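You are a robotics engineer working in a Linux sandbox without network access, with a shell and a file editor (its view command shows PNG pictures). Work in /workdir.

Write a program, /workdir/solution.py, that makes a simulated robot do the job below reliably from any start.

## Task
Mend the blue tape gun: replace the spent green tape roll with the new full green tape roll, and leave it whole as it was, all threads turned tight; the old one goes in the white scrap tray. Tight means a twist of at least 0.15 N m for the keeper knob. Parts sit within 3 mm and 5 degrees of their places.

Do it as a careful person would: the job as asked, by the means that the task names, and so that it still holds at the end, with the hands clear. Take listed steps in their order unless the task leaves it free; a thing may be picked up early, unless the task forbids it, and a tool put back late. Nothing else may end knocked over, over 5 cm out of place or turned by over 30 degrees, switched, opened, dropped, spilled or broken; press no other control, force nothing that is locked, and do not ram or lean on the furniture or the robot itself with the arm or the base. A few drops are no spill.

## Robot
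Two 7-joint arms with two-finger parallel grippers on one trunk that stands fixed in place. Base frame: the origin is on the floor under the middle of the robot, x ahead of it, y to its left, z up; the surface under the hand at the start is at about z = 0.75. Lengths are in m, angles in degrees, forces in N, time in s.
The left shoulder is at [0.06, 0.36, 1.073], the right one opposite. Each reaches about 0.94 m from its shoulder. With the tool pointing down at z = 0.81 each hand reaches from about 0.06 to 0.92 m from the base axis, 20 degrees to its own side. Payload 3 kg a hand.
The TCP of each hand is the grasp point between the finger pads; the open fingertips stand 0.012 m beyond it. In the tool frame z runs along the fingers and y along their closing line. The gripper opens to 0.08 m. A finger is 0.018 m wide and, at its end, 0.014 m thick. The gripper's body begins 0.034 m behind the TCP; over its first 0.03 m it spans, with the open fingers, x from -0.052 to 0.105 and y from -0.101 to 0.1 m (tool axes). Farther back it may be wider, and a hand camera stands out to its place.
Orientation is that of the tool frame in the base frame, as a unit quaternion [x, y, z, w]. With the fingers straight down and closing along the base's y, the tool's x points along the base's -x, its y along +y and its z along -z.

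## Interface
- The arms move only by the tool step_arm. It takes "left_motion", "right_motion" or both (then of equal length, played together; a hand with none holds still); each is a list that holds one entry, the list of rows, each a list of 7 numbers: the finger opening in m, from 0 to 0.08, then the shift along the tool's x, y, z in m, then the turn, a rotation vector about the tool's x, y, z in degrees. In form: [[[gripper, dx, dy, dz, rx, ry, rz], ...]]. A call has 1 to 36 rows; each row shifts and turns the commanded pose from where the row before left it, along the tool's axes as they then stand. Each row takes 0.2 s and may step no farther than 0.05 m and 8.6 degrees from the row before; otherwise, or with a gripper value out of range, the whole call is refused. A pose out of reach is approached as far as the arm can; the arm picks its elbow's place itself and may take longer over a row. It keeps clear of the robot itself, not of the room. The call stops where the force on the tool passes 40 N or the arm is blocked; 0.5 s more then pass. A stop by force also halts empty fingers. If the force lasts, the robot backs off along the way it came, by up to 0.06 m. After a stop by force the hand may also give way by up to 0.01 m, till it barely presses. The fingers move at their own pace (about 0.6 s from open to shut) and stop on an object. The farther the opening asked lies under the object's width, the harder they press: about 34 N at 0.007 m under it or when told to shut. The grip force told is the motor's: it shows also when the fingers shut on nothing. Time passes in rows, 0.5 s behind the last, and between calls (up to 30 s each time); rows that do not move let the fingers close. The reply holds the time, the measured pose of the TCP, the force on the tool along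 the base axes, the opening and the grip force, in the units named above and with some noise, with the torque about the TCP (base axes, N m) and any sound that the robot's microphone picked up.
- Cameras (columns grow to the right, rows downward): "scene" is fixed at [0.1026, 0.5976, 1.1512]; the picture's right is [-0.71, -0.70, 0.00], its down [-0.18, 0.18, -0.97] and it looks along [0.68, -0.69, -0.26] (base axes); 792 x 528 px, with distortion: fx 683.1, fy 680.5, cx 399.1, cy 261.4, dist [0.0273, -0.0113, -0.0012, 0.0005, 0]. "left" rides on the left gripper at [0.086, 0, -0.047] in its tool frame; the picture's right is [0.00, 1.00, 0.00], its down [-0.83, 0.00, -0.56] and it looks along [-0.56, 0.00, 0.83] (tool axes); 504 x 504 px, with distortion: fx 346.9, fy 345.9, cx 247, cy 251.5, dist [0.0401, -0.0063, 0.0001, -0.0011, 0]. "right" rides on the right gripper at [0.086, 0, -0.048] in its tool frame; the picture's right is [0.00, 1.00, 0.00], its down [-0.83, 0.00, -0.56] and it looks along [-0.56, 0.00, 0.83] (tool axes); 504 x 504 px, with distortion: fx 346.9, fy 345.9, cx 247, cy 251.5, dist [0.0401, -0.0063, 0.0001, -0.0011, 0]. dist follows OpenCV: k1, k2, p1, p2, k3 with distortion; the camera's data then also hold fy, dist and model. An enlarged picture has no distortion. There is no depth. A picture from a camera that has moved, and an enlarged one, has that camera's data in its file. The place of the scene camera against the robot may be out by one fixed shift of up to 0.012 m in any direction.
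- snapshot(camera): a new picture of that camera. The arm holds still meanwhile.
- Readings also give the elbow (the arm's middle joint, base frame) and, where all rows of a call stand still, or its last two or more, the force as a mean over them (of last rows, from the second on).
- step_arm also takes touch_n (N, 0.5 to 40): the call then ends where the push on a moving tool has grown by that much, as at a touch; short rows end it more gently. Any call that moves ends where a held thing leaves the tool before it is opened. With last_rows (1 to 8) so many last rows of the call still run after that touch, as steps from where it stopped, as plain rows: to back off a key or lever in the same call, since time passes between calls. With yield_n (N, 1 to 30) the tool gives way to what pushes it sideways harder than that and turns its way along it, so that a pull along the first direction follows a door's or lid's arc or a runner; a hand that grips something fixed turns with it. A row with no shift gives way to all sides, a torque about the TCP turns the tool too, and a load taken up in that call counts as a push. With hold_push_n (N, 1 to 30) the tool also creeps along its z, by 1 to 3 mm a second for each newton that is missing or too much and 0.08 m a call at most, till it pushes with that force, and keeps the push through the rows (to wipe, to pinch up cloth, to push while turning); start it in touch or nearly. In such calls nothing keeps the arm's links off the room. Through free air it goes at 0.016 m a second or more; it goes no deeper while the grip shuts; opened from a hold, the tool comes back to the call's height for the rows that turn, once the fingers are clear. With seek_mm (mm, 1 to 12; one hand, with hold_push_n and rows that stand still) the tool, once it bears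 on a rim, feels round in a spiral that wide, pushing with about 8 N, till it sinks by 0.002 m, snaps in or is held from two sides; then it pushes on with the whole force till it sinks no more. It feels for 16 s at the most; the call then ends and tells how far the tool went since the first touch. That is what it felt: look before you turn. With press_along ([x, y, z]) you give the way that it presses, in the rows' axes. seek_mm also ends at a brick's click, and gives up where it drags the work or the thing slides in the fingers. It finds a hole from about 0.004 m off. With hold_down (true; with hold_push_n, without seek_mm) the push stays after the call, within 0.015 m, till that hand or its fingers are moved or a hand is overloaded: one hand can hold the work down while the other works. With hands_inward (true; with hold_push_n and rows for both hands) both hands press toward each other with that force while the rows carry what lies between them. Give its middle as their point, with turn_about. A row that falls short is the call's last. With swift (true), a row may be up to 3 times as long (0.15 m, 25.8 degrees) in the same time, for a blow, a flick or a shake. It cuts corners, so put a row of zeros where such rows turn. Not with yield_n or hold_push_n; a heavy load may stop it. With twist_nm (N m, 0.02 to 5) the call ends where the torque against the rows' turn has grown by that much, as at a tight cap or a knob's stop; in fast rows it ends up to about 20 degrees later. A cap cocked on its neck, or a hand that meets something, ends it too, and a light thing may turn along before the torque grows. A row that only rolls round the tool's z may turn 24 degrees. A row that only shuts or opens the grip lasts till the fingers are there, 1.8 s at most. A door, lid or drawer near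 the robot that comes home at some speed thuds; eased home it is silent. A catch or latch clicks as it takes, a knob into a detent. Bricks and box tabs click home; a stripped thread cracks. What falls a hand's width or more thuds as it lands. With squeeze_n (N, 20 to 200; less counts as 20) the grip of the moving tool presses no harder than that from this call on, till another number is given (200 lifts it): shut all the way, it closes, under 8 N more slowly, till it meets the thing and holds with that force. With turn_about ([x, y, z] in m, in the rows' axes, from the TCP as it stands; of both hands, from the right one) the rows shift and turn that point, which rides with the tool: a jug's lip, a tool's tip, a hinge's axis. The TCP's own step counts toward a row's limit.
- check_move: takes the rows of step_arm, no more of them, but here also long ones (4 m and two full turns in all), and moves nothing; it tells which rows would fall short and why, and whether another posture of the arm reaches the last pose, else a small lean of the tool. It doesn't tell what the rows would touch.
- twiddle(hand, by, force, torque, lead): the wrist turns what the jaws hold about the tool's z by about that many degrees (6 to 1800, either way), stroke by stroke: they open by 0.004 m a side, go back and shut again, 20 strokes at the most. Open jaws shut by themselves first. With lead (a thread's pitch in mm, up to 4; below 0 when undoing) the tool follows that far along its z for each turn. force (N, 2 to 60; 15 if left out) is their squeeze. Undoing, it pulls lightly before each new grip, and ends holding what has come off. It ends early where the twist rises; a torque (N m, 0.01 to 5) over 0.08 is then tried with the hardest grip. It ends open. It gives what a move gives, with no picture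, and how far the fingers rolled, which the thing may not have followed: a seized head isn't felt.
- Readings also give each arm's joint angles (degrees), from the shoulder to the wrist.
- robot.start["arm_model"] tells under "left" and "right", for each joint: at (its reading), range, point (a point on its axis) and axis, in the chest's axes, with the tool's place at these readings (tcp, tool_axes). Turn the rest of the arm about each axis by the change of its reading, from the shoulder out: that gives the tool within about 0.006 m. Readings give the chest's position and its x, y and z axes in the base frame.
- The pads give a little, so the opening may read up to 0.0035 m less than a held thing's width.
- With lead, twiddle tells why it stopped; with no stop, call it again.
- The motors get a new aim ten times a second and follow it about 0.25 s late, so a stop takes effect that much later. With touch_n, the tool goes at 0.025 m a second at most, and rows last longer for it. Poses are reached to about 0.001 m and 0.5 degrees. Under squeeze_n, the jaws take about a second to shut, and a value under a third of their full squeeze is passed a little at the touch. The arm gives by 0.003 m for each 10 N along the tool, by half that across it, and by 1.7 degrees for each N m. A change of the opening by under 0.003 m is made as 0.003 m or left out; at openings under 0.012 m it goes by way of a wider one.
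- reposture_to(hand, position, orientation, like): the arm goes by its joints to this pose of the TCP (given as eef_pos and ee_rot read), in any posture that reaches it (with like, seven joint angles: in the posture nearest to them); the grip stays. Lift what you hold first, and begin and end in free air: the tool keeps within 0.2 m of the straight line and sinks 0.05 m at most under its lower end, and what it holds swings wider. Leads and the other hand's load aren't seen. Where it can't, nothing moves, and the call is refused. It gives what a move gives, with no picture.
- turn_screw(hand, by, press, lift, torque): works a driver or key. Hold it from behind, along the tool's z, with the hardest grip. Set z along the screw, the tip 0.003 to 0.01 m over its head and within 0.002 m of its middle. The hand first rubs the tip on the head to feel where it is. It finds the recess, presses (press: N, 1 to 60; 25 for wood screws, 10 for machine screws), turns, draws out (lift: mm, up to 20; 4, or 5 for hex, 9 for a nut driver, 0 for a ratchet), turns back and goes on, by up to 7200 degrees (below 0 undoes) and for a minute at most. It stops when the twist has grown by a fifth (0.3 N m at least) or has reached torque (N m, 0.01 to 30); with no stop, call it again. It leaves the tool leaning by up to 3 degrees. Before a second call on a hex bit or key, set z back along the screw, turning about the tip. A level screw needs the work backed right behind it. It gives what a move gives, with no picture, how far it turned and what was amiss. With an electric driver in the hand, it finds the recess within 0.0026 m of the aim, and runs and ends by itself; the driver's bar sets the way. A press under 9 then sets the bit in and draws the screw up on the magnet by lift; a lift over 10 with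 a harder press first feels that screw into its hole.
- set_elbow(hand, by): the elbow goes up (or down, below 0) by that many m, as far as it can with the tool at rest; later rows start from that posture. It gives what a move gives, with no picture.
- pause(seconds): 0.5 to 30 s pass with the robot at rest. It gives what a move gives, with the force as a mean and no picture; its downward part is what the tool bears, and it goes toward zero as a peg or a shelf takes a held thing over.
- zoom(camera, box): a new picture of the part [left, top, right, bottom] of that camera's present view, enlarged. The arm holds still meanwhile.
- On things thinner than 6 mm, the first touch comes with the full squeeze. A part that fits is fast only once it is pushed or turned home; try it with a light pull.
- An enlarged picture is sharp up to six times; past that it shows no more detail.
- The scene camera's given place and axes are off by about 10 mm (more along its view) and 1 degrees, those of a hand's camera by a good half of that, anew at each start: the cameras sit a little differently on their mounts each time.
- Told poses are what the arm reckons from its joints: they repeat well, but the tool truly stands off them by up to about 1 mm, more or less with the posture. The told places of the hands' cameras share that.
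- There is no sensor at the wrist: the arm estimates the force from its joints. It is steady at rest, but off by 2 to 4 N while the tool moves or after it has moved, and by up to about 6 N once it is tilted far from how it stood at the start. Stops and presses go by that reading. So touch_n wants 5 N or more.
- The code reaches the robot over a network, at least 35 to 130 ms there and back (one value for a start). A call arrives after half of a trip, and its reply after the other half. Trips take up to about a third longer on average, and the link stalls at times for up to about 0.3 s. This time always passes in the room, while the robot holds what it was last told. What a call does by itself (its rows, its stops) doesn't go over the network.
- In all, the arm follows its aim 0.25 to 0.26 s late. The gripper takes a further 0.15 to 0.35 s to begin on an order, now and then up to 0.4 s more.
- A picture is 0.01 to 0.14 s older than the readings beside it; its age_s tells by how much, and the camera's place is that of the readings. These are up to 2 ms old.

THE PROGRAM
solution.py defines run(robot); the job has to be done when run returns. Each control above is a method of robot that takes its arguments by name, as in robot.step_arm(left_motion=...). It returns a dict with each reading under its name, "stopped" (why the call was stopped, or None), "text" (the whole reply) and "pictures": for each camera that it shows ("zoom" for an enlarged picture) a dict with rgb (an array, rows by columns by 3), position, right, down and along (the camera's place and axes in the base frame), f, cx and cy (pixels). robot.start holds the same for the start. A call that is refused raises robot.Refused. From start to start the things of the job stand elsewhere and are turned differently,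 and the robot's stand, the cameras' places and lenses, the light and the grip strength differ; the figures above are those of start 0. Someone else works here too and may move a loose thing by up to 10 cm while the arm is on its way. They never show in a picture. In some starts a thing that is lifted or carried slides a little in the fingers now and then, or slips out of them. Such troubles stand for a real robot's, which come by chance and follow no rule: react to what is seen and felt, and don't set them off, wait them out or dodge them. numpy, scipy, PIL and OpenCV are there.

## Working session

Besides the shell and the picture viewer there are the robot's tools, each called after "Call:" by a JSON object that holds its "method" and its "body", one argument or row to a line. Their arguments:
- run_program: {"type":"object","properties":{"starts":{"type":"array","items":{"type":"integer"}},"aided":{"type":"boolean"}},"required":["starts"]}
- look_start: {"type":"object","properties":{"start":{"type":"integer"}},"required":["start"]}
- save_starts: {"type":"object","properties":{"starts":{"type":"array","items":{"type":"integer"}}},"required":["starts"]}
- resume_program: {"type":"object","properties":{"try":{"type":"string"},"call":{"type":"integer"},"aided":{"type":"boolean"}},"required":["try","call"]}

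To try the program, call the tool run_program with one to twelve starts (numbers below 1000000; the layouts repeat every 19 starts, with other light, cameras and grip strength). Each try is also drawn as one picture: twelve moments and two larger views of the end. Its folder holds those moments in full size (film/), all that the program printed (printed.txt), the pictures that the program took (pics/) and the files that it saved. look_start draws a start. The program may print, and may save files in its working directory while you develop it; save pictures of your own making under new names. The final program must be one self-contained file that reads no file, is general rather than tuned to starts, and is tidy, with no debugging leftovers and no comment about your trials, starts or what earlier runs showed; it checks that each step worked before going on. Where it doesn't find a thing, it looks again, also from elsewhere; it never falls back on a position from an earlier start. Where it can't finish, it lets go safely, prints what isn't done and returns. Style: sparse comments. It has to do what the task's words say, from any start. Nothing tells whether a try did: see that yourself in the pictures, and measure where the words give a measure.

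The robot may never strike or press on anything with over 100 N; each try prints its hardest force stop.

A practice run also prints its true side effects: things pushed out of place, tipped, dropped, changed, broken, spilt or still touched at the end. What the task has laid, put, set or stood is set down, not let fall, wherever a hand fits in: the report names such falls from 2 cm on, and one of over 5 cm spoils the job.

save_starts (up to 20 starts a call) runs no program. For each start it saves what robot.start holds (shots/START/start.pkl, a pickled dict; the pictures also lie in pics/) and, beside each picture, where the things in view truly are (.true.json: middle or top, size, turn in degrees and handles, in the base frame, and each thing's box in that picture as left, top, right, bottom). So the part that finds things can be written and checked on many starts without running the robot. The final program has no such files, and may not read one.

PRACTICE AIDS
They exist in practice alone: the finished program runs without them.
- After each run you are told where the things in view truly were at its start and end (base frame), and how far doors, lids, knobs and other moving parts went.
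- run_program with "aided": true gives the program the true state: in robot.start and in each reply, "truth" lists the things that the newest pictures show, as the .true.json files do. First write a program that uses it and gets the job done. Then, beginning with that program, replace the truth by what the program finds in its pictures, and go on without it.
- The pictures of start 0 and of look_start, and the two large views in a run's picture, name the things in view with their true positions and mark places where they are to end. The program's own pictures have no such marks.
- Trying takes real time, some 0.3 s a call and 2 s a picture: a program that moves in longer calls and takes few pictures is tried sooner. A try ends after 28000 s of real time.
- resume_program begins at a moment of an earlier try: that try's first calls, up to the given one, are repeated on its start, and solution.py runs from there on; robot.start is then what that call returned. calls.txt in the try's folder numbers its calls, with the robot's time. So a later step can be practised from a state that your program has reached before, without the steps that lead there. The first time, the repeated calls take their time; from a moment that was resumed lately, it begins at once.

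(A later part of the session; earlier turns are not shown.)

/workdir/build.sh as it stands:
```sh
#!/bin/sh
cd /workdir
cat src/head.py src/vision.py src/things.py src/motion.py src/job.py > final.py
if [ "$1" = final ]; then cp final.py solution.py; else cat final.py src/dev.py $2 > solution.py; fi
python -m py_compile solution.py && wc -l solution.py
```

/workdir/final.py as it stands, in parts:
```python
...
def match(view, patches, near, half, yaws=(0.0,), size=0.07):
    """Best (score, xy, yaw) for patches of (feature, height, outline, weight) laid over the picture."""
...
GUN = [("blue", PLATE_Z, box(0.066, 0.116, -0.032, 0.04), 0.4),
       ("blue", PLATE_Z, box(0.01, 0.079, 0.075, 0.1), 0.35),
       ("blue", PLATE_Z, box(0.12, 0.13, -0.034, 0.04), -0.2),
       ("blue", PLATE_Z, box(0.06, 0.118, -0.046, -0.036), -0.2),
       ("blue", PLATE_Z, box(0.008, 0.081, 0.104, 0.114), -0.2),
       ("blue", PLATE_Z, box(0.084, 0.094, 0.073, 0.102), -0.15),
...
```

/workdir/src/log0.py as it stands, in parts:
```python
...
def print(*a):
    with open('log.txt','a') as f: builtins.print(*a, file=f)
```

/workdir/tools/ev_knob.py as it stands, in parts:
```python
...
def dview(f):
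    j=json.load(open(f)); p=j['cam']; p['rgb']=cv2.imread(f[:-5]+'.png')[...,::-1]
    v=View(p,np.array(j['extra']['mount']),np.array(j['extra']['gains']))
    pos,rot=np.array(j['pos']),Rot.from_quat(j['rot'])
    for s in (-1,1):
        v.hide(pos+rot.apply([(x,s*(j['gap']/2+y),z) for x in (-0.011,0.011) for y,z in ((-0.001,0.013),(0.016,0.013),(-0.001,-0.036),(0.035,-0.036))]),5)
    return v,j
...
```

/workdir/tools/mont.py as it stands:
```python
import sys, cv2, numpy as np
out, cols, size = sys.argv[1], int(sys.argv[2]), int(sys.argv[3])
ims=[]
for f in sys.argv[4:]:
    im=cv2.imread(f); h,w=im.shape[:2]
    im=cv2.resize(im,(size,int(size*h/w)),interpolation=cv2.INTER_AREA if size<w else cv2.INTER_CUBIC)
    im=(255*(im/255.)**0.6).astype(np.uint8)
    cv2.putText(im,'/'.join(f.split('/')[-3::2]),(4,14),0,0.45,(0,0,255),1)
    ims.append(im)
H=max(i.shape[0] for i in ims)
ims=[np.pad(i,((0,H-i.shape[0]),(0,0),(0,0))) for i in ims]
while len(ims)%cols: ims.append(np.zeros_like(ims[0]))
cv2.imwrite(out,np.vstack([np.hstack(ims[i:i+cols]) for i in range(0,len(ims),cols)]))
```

```bash
cd /workdir && for r in runs/056_*; do echo "== $r"; grep -B2 -A2 " repo " $r/log.txt | grep " [rl] step\| repo " | sed 's/ F \[.*gap [0-9.]* [0-9.]*//; s/{.position.*}//' | cut -c1-140 | awk '/repo/{print prev; getline n; print n; next}{prev=$0}'; done; echo; grep "match blue\|circle chroma\|circle warmer\|circle red " runs/056_start139/log.txt | awk '{print $1,$2,$3,$4,$5,$6,$7}' | sed -n '8,40p' | cut -c1-60 | tr '\n' ';'
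```

```text
== runs/056_start109
 22 r step t=33.8 [ 0.5772 -0.1799  1.0008] J-88,-18,104,123,21,55,4   [remove_knob/steady_gun/locate_gun/search]
 24 r step t=39.8 [ 0.5768 -0.1795  1.0011] J11,5,8,124,-1,52,20   [remove_knob/steady_gun/locate_gun/search]
 58 r step t=271.9 [ 0.5073 -0.429   1.0001] J-70,-21,60,141,24,52,-26   [scrap_spent_roll/search]
 60 r step t=276.8 [ 0.507  -0.4284  1.    ] J-4,-11,-4,142,-2,48,-8   [scrap_spent_roll/search]
== runs/056_start111
 24 r step t=34.2 [ 0.5767 -0.3133  1.0006] J-86,-11,89,129,13,52,-4   [remove_knob/steady_gun]
 26 r step t=39.3 [ 0.5761 -0.3132  0.9503] J2,5,3,132,-1,43,6   [remove_knob/steady_gun]
 58 r step t=266.5 [ 0.5313 -0.4821  0.9994] J-91,-19,74,135,23,53,-32   [scrap_spent_roll/search]
 60 r step t=271.8 [ 0.5307 -0.4821  1.0001] J-8,-5,-6,136,-0,49,-14   [scrap_spent_roll/search]
== runs/056_start135
 95 r step t=313.2 [ 0.4838 -0.2986  1.0004] J-112,28,122,145,-30,55,31   [scrap_spent_roll/search]
 97 r step t=319.8 [ 0.4834 -0.3012  1.0001] J3,-15,5,147,2,49,6   [scrap_spent_roll/search]
== runs/056_start139
 55 r step t=260.9 [ 0.5116 -0.4697  0.9985] J-78,-19,64,139,22,52,-31   [scrap_spent_roll/search]
 57 r step t=266.0 [ 0.5106 -0.4702  0.9999] J-8,-9,-5,140,-1,49,-13   [scrap_spent_roll/search]
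== runs/056_start140
 55 r step t=254.7 [ 0.5069 -0.4233  0.9996] J-67,-21,58,142,23,52,-25   [scrap_spent_roll/search]
 57 r step t=259.5 [ 0.5065 -0.424   1.0002] J-6,-11,-3,142,-1,49,-8   [scrap_spent_roll/search]
== runs/056_start158
 26 r step t=35.2 [ 0.5765 -0.2956  1.0001] J-85,-11,91,129,14,52,-3   [remove_knob/steady_gun]
 28 r step t=40.5 [ 0.5774 -0.2954  0.9496] J1,5,6,132,-1,43,8   [remove_knob/steady_gun]
 72 r step t=292.0 [ 0.5091 -0.4716  0.9994] J-81,-22,66,139,25,53,-32   [scrap_spent_roll/search]
 74 r step t=297.2 [ 0.5088 -0.4704  0.9997] J-8,-9,-6,141,-1,48,-13   [scrap_spent_roll/search]

circle chroma [ 0.6175 -0.2495 0.823 ];circle chroma [ 0.6175 -0.2497 0.822 ];circle chroma [ 0.6175 -0.2497 0.822 ];circle chroma [ 0.6175 -0.2497 0.822 ];circle chroma [ 0.6179 -0.2493 0.8224] share;circle chroma [ 0.6098 -0.2568 0.8133] share;circle chroma [ 0.638 -0.2614 0.7954] share;circle chroma [ 0.63 -0.2528 0.797 ];circle chroma [ 0.6327 -0.2577 0.7913] share;circle chroma [ 0.6156 -0.257 0.8076] share;circle chroma [ 0.616 -0.257 0.8072] share;circle chroma [ 0.6249 -0.2643 0.8034] share;circle chroma [ 0.6179 -0.2493 0.8224] share;circle chroma [ 0.6254 -0.2511 0.8226] share;circle chroma [ 0.6254 -0.2511 0.8226] share;circle chroma [ 0.6254 -0.2511 0.8226] share;circle chroma [ 0.6277 -0.2437 0.8228] share;circle chroma [ 0.6277 -0.2437 0.8228] share;circle chroma [ 0.6277 -0.2437 0.8228] share;circle chroma [ 0.6282 -0.2425 0.8228] share;circle chroma [ 0.6282 -0.2425 0.8228] share;circle chroma [ 0.6282 -0.2425 0.8228] share;match blue 0.94 [ 0.6237 -0.246 ];match blue 0.94 [ 0.6237 -0.246 ];circle chroma [ 0.6219 -0.246 0.8139] share;circle chroma [ 0.6184 -0.2469 0.8172] share;circle chroma [ 0.6165 -0.2489 0.8203] share;circle red [ 0.6145 -0.2481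 0.8118] share;circle red [ 0.6146 -0.2483 0.8122] share;circle red [ 0.6144 -0.2481 0.8114] share;circle red [ 0.5696 -0.4286 0.8899] share;circle red [ 0.5688 -0.4366 0.8958] share;circle red [ 0.5695 -0.426 0.8892] share;
```

```bash
cd /workdir && grep -n "match blue" runs/056_start139/log.txt | cut -c1-70; n=$(grep -n "look_at_hub" runs/056_start139/log.txt | grep "mount_full_roll" | head -1 | cut -d: -f1); grep -n " step \| look \| twid\|circle warmer\|circle greener\|match blue" runs/056_start139/log.txt | sed 's/ F \[\([^]]*\)\].*gap [0-9.]* [0-9.]* J[-0-9,]*/ F\1/; s/{.*}//; s/\["stopped.*"\]//' | awk -F: -v n=$n '$1>n-6 && $1<n+75' | cut -c1-125 | head -52
```

```text
4:         match blue 0.88 [ 0.626 -0.254] 0.0
5:         match blue 0.92 [ 0.626 -0.256] 1.0
75:         match blue 0.94 [ 0.6237 -0.246 ] 0.0
76:         match blue 0.94 [ 0.6237 -0.246 ] 1.0
231:         match blue 0.81 [ 0.688  -0.2936] -10.0
232:         match blue 0.86 [ 0.692  -0.2976] -7.0
283:         match blue 0.86 [ 0.688  -0.2926] -10.0
284:         match blue 0.93 [ 0.692  -0.2966] -7.0
212:109 l step t=352.8 [ 0.3641 -0.1338  0.8847] F-0.3  0.6 -2.1   [mount_full_roll/stand_up/put_aside/carry]
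213:110 l step t=354.5 [ 0.3644 -0.1335  0.8214] F-1.5 -0.4 -2.1   [mount_full_roll/stand_up/put_aside/set_down]
214:111 l step t=356.7 [ 0.3648 -0.1336  0.7915] F0.7 0.3 0.8   [mount_full_roll/stand_up/put_aside/set_down]
215:112 l step t=359.0 [ 0.3639 -0.1337  0.7906] F-1.4  1.1  0.4   [mount_full_roll/stand_up/put_aside/set_down/let_go]
216:113 l step t=360.8 [ 0.3643 -0.1339  0.885 ] F-1.   0.2 -1.6   [mount_full_roll/stand_up/put_aside/set_down/let_go]
217:114 l step t=364.5 [0.4781 0.38   1.0506] F-2.   0.9  0.5   [mount_full_roll/sight_hub/look_at_hub]
218:115 r step t=367.9 [ 0.6151 -0.2493  0.8844] F-0.5  0.7  0.3   [mount_full_roll/sight_hub/look_at_hub]
219:116 r step t=368.7 [ 0.6152 -0.2498  0.8753] F 0.3 -0.3  0.8   [mount_full_roll/sight_hub/look_at_hub]
220:117 look right [mount_full_roll/sight_hub/look_at_hub] 
221:         circle warmer [ 0.6145 -0.2481  0.763 ] share 0.00 slant 0.0
222:118 r step t=371.1 [ 0.6151 -0.2495  0.8749] F-1.   0.  -1.8   [mount_full_roll/sight_hub/look_at_hub]
223:119 look right [mount_full_roll/sight_hub/look_at_hub] 
224:         circle warmer [ 0.6145 -0.2481  0.763 ] share 0.01 slant 0.0
225:120 r step t=374.4 [ 0.6149 -0.2498  0.8742] F-0.6 -0.8 -0.4   [mount_full_roll/sight_hub/look_at_hub]
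226:121 look right [mount_full_roll/sight_hub/look_at_hub] 
227:         circle warmer [ 0.6145 -0.2481  0.763 ] share 0.00 slant 0.0
228:122 r step t=375.2 [ 0.6149 -0.2501  0.8841] F 0.5 -0.5  0.6   [mount_full_roll/sight_hub/locate_gun/search]
229:123 r step t=377.8 [ 0.5743 -0.2194  1.0001] F0.2 0.1 0.3   [mount_full_roll/sight_hub/locate_gun/search]
230:124 look right [mount_full_roll/sight_hub/locate_gun/search] 
231:         match blue 0.81 [ 0.688  -0.2936] -10.0
232:         match blue 0.86 [ 0.692  -0.2976] -7.0
233:125 r step t=381.6 [ 0.6925 -0.2995  0.8839] F 1.  -0.6 -0.8   [mount_full_roll/sight_hub/look_at_hub]
234:126 r step t=382.4 [ 0.6924 -0.2995  0.8748] F0.4 0.8 0.1   [mount_full_roll/sight_hub/look_at_hub]
235:127 look right [mount_full_roll/sight_hub/look_at_hub] 
236:         circle warmer [ 0.6891 -0.2963  0.763 ] share 0.60 slant 0.0
237:128 r step t=383.3 [ 0.6918 -0.2994  0.8836] F-0.7  0.6 -1.5   [mount_full_roll/pick]
238:129 r step t=386.1 [ 0.3699 -0.1698  0.9002] F 0.6 -0.4  0.2   [mount_full_roll/pick]
239:130 look right [mount_full_roll/pick] 
241:         circle greener [ 0.4072 -0.1434  0.7977] share 0.89 slant 0.0
242:131 r step t=387.3 [ 0.3702 -0.1683  0.831 ] F 0.1  0.5 -0.2   [mount_full_roll/pick]
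243:132 look right [mount_full_roll/pick] 
245:         circle greener [ 0.4069 -0.1435  0.7975] share 0.49 slant 0.0
246:         circle greener [ 0.4069 -0.1435  0.7975] share 0.48 slant 0.0
247:         circle greener [ 0.4069 -0.1435  0.7975] share 0.48 slant 0.0
248:         circle greener [ 0.4069 -0.1435  0.7975] share 0.49 slant 0.0
249:         circle greener [ 0.4069 -0.1435  0.7975] share 0.48 slant 0.0
250:         circle greener [ 0.4069 -0.1435  0.7975] share 0.48 slant 0.0
251:         circle greener [ 0.4069 -0.1435  0.7975] share 0.48 slant 0.0
252:         circle greener [ 0.4069 -0.1482  0.7951] share 0.24 slant 9.0
253:         circle greener [ 0.4069 -0.1434  0.7975] share 0.48 slant 0.2
254:         circle greener [ 0.4069 -0.1434  0.7975] share 0.48 slant 0.2
255:         circle greener [ 0.4069 -0.1435  0.7975] share 0.49 slant 0.1
256:         circle greener [ 0.4069 -0.1435  0.7976] share 0.49 slant 0.1
257:         circle greener [ 0.4069 -0.1434  0.7975] share 0.48 slant 0.2
258:133 r step t=388.7 [ 0.3702 -0.1682  0.8301] F0.1 0.5 0.6   [mount_full_roll/pick]
259:134 r step t=390.9 [ 0.3696 -0.1684  0.7903] F0.5 0.6 0.3   [mount_full_roll/pick]
260:135 r step t=392.7 [ 0.3697 -0.1685  0.7905] F 0.3 -0.1  0.2   [mount_full_roll/pick]
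261:136 r step t=394.9 [ 0.3696 -0.1684  0.8853] F-0.5  0.6 -1.1   [mount_full_roll/pick]
262:137 r step t=398.0 [ 0.6465 -0.293   0.8841] F-0.1  0.3 -2.5   [mount_full_roll/slide_on_hub/carry]
263:138 look right [mount_full_roll/slide_on_hub/sits_square] 
264:         circle greener [ 0.6886 -0.2984  0.8923] share 0.23 slant 0.8
265:         circle greener [ 0.6881 -0.3011  0.8914] share 0.17 slant 7.7
```

```bash
cd /workdir && cat > /tmp/g.py <<'EOF'
exec(open('/workdir/tools/ev_knob.py').read().split('def triples')[0])
for f in sorted(glob.glob('/workdir/runs/056_start139/d*.json')):
    n=int(f.split('/')[-1][1:4])
    if 60<=n<=124:
        v,j=dview(f); s,xy,yaw=match(v,GUN,np.array([0.65,-0.27]),0.08,range(-15,10,5),0.21)
        print(n,j['side'],j['extra']['where'][-34:],np.array(j['pos']),round(s,2),xy,yaw)
EOF
python /tmp/g.py; sed -n '176,211p' runs/056_start139/log.txt | grep " step " | sed 's/ F \[\([^]]*\)\].*gap [0-9.]* [0-9.]* J[-0-9,]*/ F\1/; s/{.*}//; s/\["stopped.*"\]//' | cut -c1-110
```

```text
61 right t_roll/sight/sight_hub/look_at_hub [ 0.617 -0.249  0.874] 0.36 [ 0.588 -0.24 ] -5.0
64 right scrap_spent_roll/pick [ 0.576 -0.25   0.914] 0.33 [ 0.596 -0.23 ] -15.0
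66 right scrap_spent_roll/pick [ 0.575 -0.25   0.844] 0.11 [ 0.582 -0.312] -15.0
72 right scrap_spent_roll [ 0.531 -0.431  0.884] 0.07 [ 0.624 -0.3  ] -15.0
73 right scrap_spent_roll/sits_square [ 0.531 -0.431  0.884] 0.08 [ 0.624 -0.3  ] -15.0
83 right p_spent_roll/stand_up/study/search [ 0.51  -0.462  0.999] 0.48 [ 0.694 -0.294] -5.0
85 right scrap_spent_roll/stand_up/study [ 0.521 -0.452  0.95 ] 0.14 [ 0.58  -0.308] -15.0
87 right scrap_spent_roll/stand_up/study [ 0.565 -0.404  0.95 ] 0.08 [ 0.572 -0.276] -15.0
89 right scrap_spent_roll/stand_up/study [ 0.545 -0.511  0.95 ] 0.7 [ 0.696 -0.296] -5.0
91 right scrap_spent_roll/search [ 0.501 -0.461  1.   ] 0.23 [ 0.69 -0.3 ] -5.0
93 right nt_full_roll/stand_up/study/search [0.617 0.131 1.002] 0.03 [ 0.704 -0.212] -15.0
96 left mount_full_roll/stand_up/study [0.693 0.191 0.952] 0.04 [ 0.714 -0.222] -15.0
98 left mount_full_roll/stand_up/study [0.74  0.234 0.951] 0.15 [ 0.714 -0.272] 5.0
100 left mount_full_roll/stand_up/study [0.713 0.129 0.951] 0.0 [ 0.57 -0.27] 0.0
102 left mount_full_roll/stand_up/pick [0.711 0.186 0.901] 0.05 [ 0.64  -0.192] 5.0
104 left mount_full_roll/stand_up/pick [0.71  0.186 0.831] 0.0 [ 0.57 -0.27] 0.0
117 right nt_full_roll/sight_hub/look_at_hub [ 0.615 -0.25   0.875] 0.09 [ 0.634 -0.348] -15.0
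119 right nt_full_roll/sight_hub/look_at_hub [ 0.615 -0.249  0.875] 0.06 [ 0.666 -0.348] 0.0
121 right nt_full_roll/sight_hub/look_at_hub [ 0.615 -0.25   0.874] 0.17 [ 0.684 -0.276] -10.0
124 right l_roll/sight_hub/locate_gun/search [ 0.574 -0.219  1.   ] 0.84 [ 0.694 -0.3  ] -5.0
 99 l step t=332.8 [0.7129 0.1294 0.9507] F-1.5  0.7 -1.6   [mount_full_roll/stand_up/study]
101 l step t=339.5 [0.7114 0.1861 0.9015] F 0.5  1.1 -1.5   [mount_full_roll/stand_up/pick]
103 l step t=340.8 [0.7095 0.1856 0.8308] F-0.8  0.5 -0.3   [mount_full_roll/stand_up/pick]
105 l step t=341.8 [0.7105 0.1862 0.8311] F-1.8  0.7 -0.3   [mount_full_roll/stand_up/pick]
106 l step t=343.9 [0.7102 0.1858 0.7915] F 0.   0.2 -1.    [mount_full_roll/stand_up/pick]
107 l step t=345.7 [0.7102 0.1858 0.7916] F 0.6  0.1 -0.7   [mount_full_roll/stand_up/pick]
108 l step t=347.9 [0.7102 0.1861 0.886 ] F-0.1  0.2 -2.5   [mount_full_roll/stand_up/pick]
```

```bash
cd /workdir && grep -E "^ (6[6-9]|7[0-9]|8[0-3]) " runs/056_start139/log.txt | sed 's/ F \[\([^]]*\)\] Mz \([-0-9.]*\) gap \([0-9.]*\) [0-9.]* J[-0-9,]*/ F\1 g\3/; s/{.*}//; s/\["stopped.*"\]/ touch/' | cut -c1-130; ls runs/056_start139/film; python tools/mont.py view/g139.png 3 430 runs/056_start139/d066_right.png runs/056_start139/d073_right.png runs/056_start139/d083_right.png
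```

```text
 66 look right [scrap_spent_roll/pick] 
 67 r step t=274.9 [ 0.575  -0.2501  0.8436] F0.1 0.2 0.1 g0.0197   [scrap_spent_roll/pick]
 68 r step t=277.1 [ 0.5754 -0.2495  0.804 ] F-1.5  0.8  0.1 g0.0197   [scrap_spent_roll/pick]
 69 r step t=278.7 [ 0.5755 -0.2494  0.8043] F-1.1  1.1  0.1 g0.0041   [scrap_spent_roll/pick]
 70 r step t=280.7 [ 0.5757 -0.2493  0.8839] F 0.   0.  -0.1 g0.0041   [scrap_spent_roll/pick]
 71 r step t=283.0 [ 0.5311 -0.4313  0.8836] F 0.1  0.2 -0.6 g0.0041   [scrap_spent_roll/carry]
 72 look right [scrap_spent_roll] 
 73 look right [scrap_spent_roll/sits_square] 
 74 r step t=284.4 [ 0.5403 -0.4631  0.8838] F0.6 1.1 0.  g0.0041   [scrap_spent_roll/carry]
 75 r step t=286.2 [ 0.541  -0.4633  0.8249] F0.5 0.7 0.2 g0.0041   [scrap_spent_roll/set_down]
 76 r step t=288.4 [ 0.5412 -0.4631  0.7947] F-0.4 -0.2  0.3 g0.0041   touch [scrap_spent_roll/set_down]
 77 r step t=290.0 [ 0.5412 -0.4631  0.7947] F 0.   0.  -0.4 g0.0209   [scrap_spent_roll/set_down/let_go]
 78 r step t=291.7 [ 0.541  -0.4636  0.8847] F 0.3  0.4 -0.6 g0.0209   [scrap_spent_roll/set_down/let_go]
 79 l step t=293.3 [ 0.6653 -0.067   0.7892] F-0.5  1.7 -2.3 g0.0795   [scrap_spent_roll/stand_up/release_gun]
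 80 l step t=295.0 [ 0.6651 -0.0672  0.8852] F-2.7  0.4 -0.1 g0.0795   [scrap_spent_roll/stand_up/release_gun]
 81 l step t=298.6 [0.4782 0.379  1.0513] F-1.4  0.5  1.3 g0.0795   [scrap_spent_roll/stand_up/release_gun]
 82 r step t=302.0 [ 0.5103 -0.4615  0.9993] F 0.7 -0.2 -0.7 g0.0209   [scrap_spent_roll/stand_up/study/search]
 83 look right [scrap_spent_roll/stand_up/study/search] 
00_0s.png
01_17s.png
02_28s.png
03_49s.png
04_193s.png
05_252s.png
06_299s.png
07_333s.png
08_395s.png
09_471s.png
10_612s.png
11_689s.png
```

View /workdir/view/g139.png

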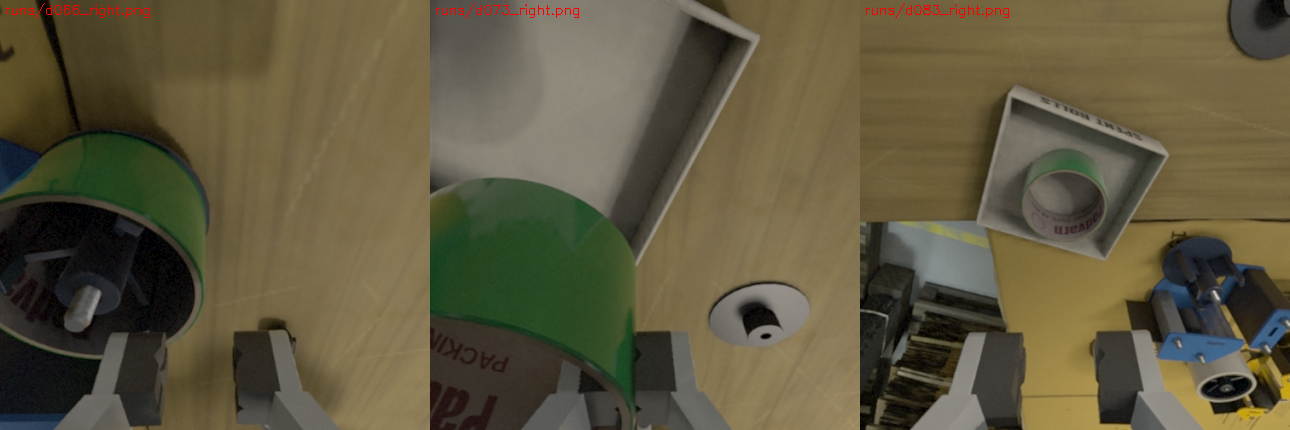

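```bash
cd /workdir && ./build.sh final && cp solution.py tools/final_v5.py && awk 'length>120{print FNR}' solution.py
```

```text
1251 solution.py
```

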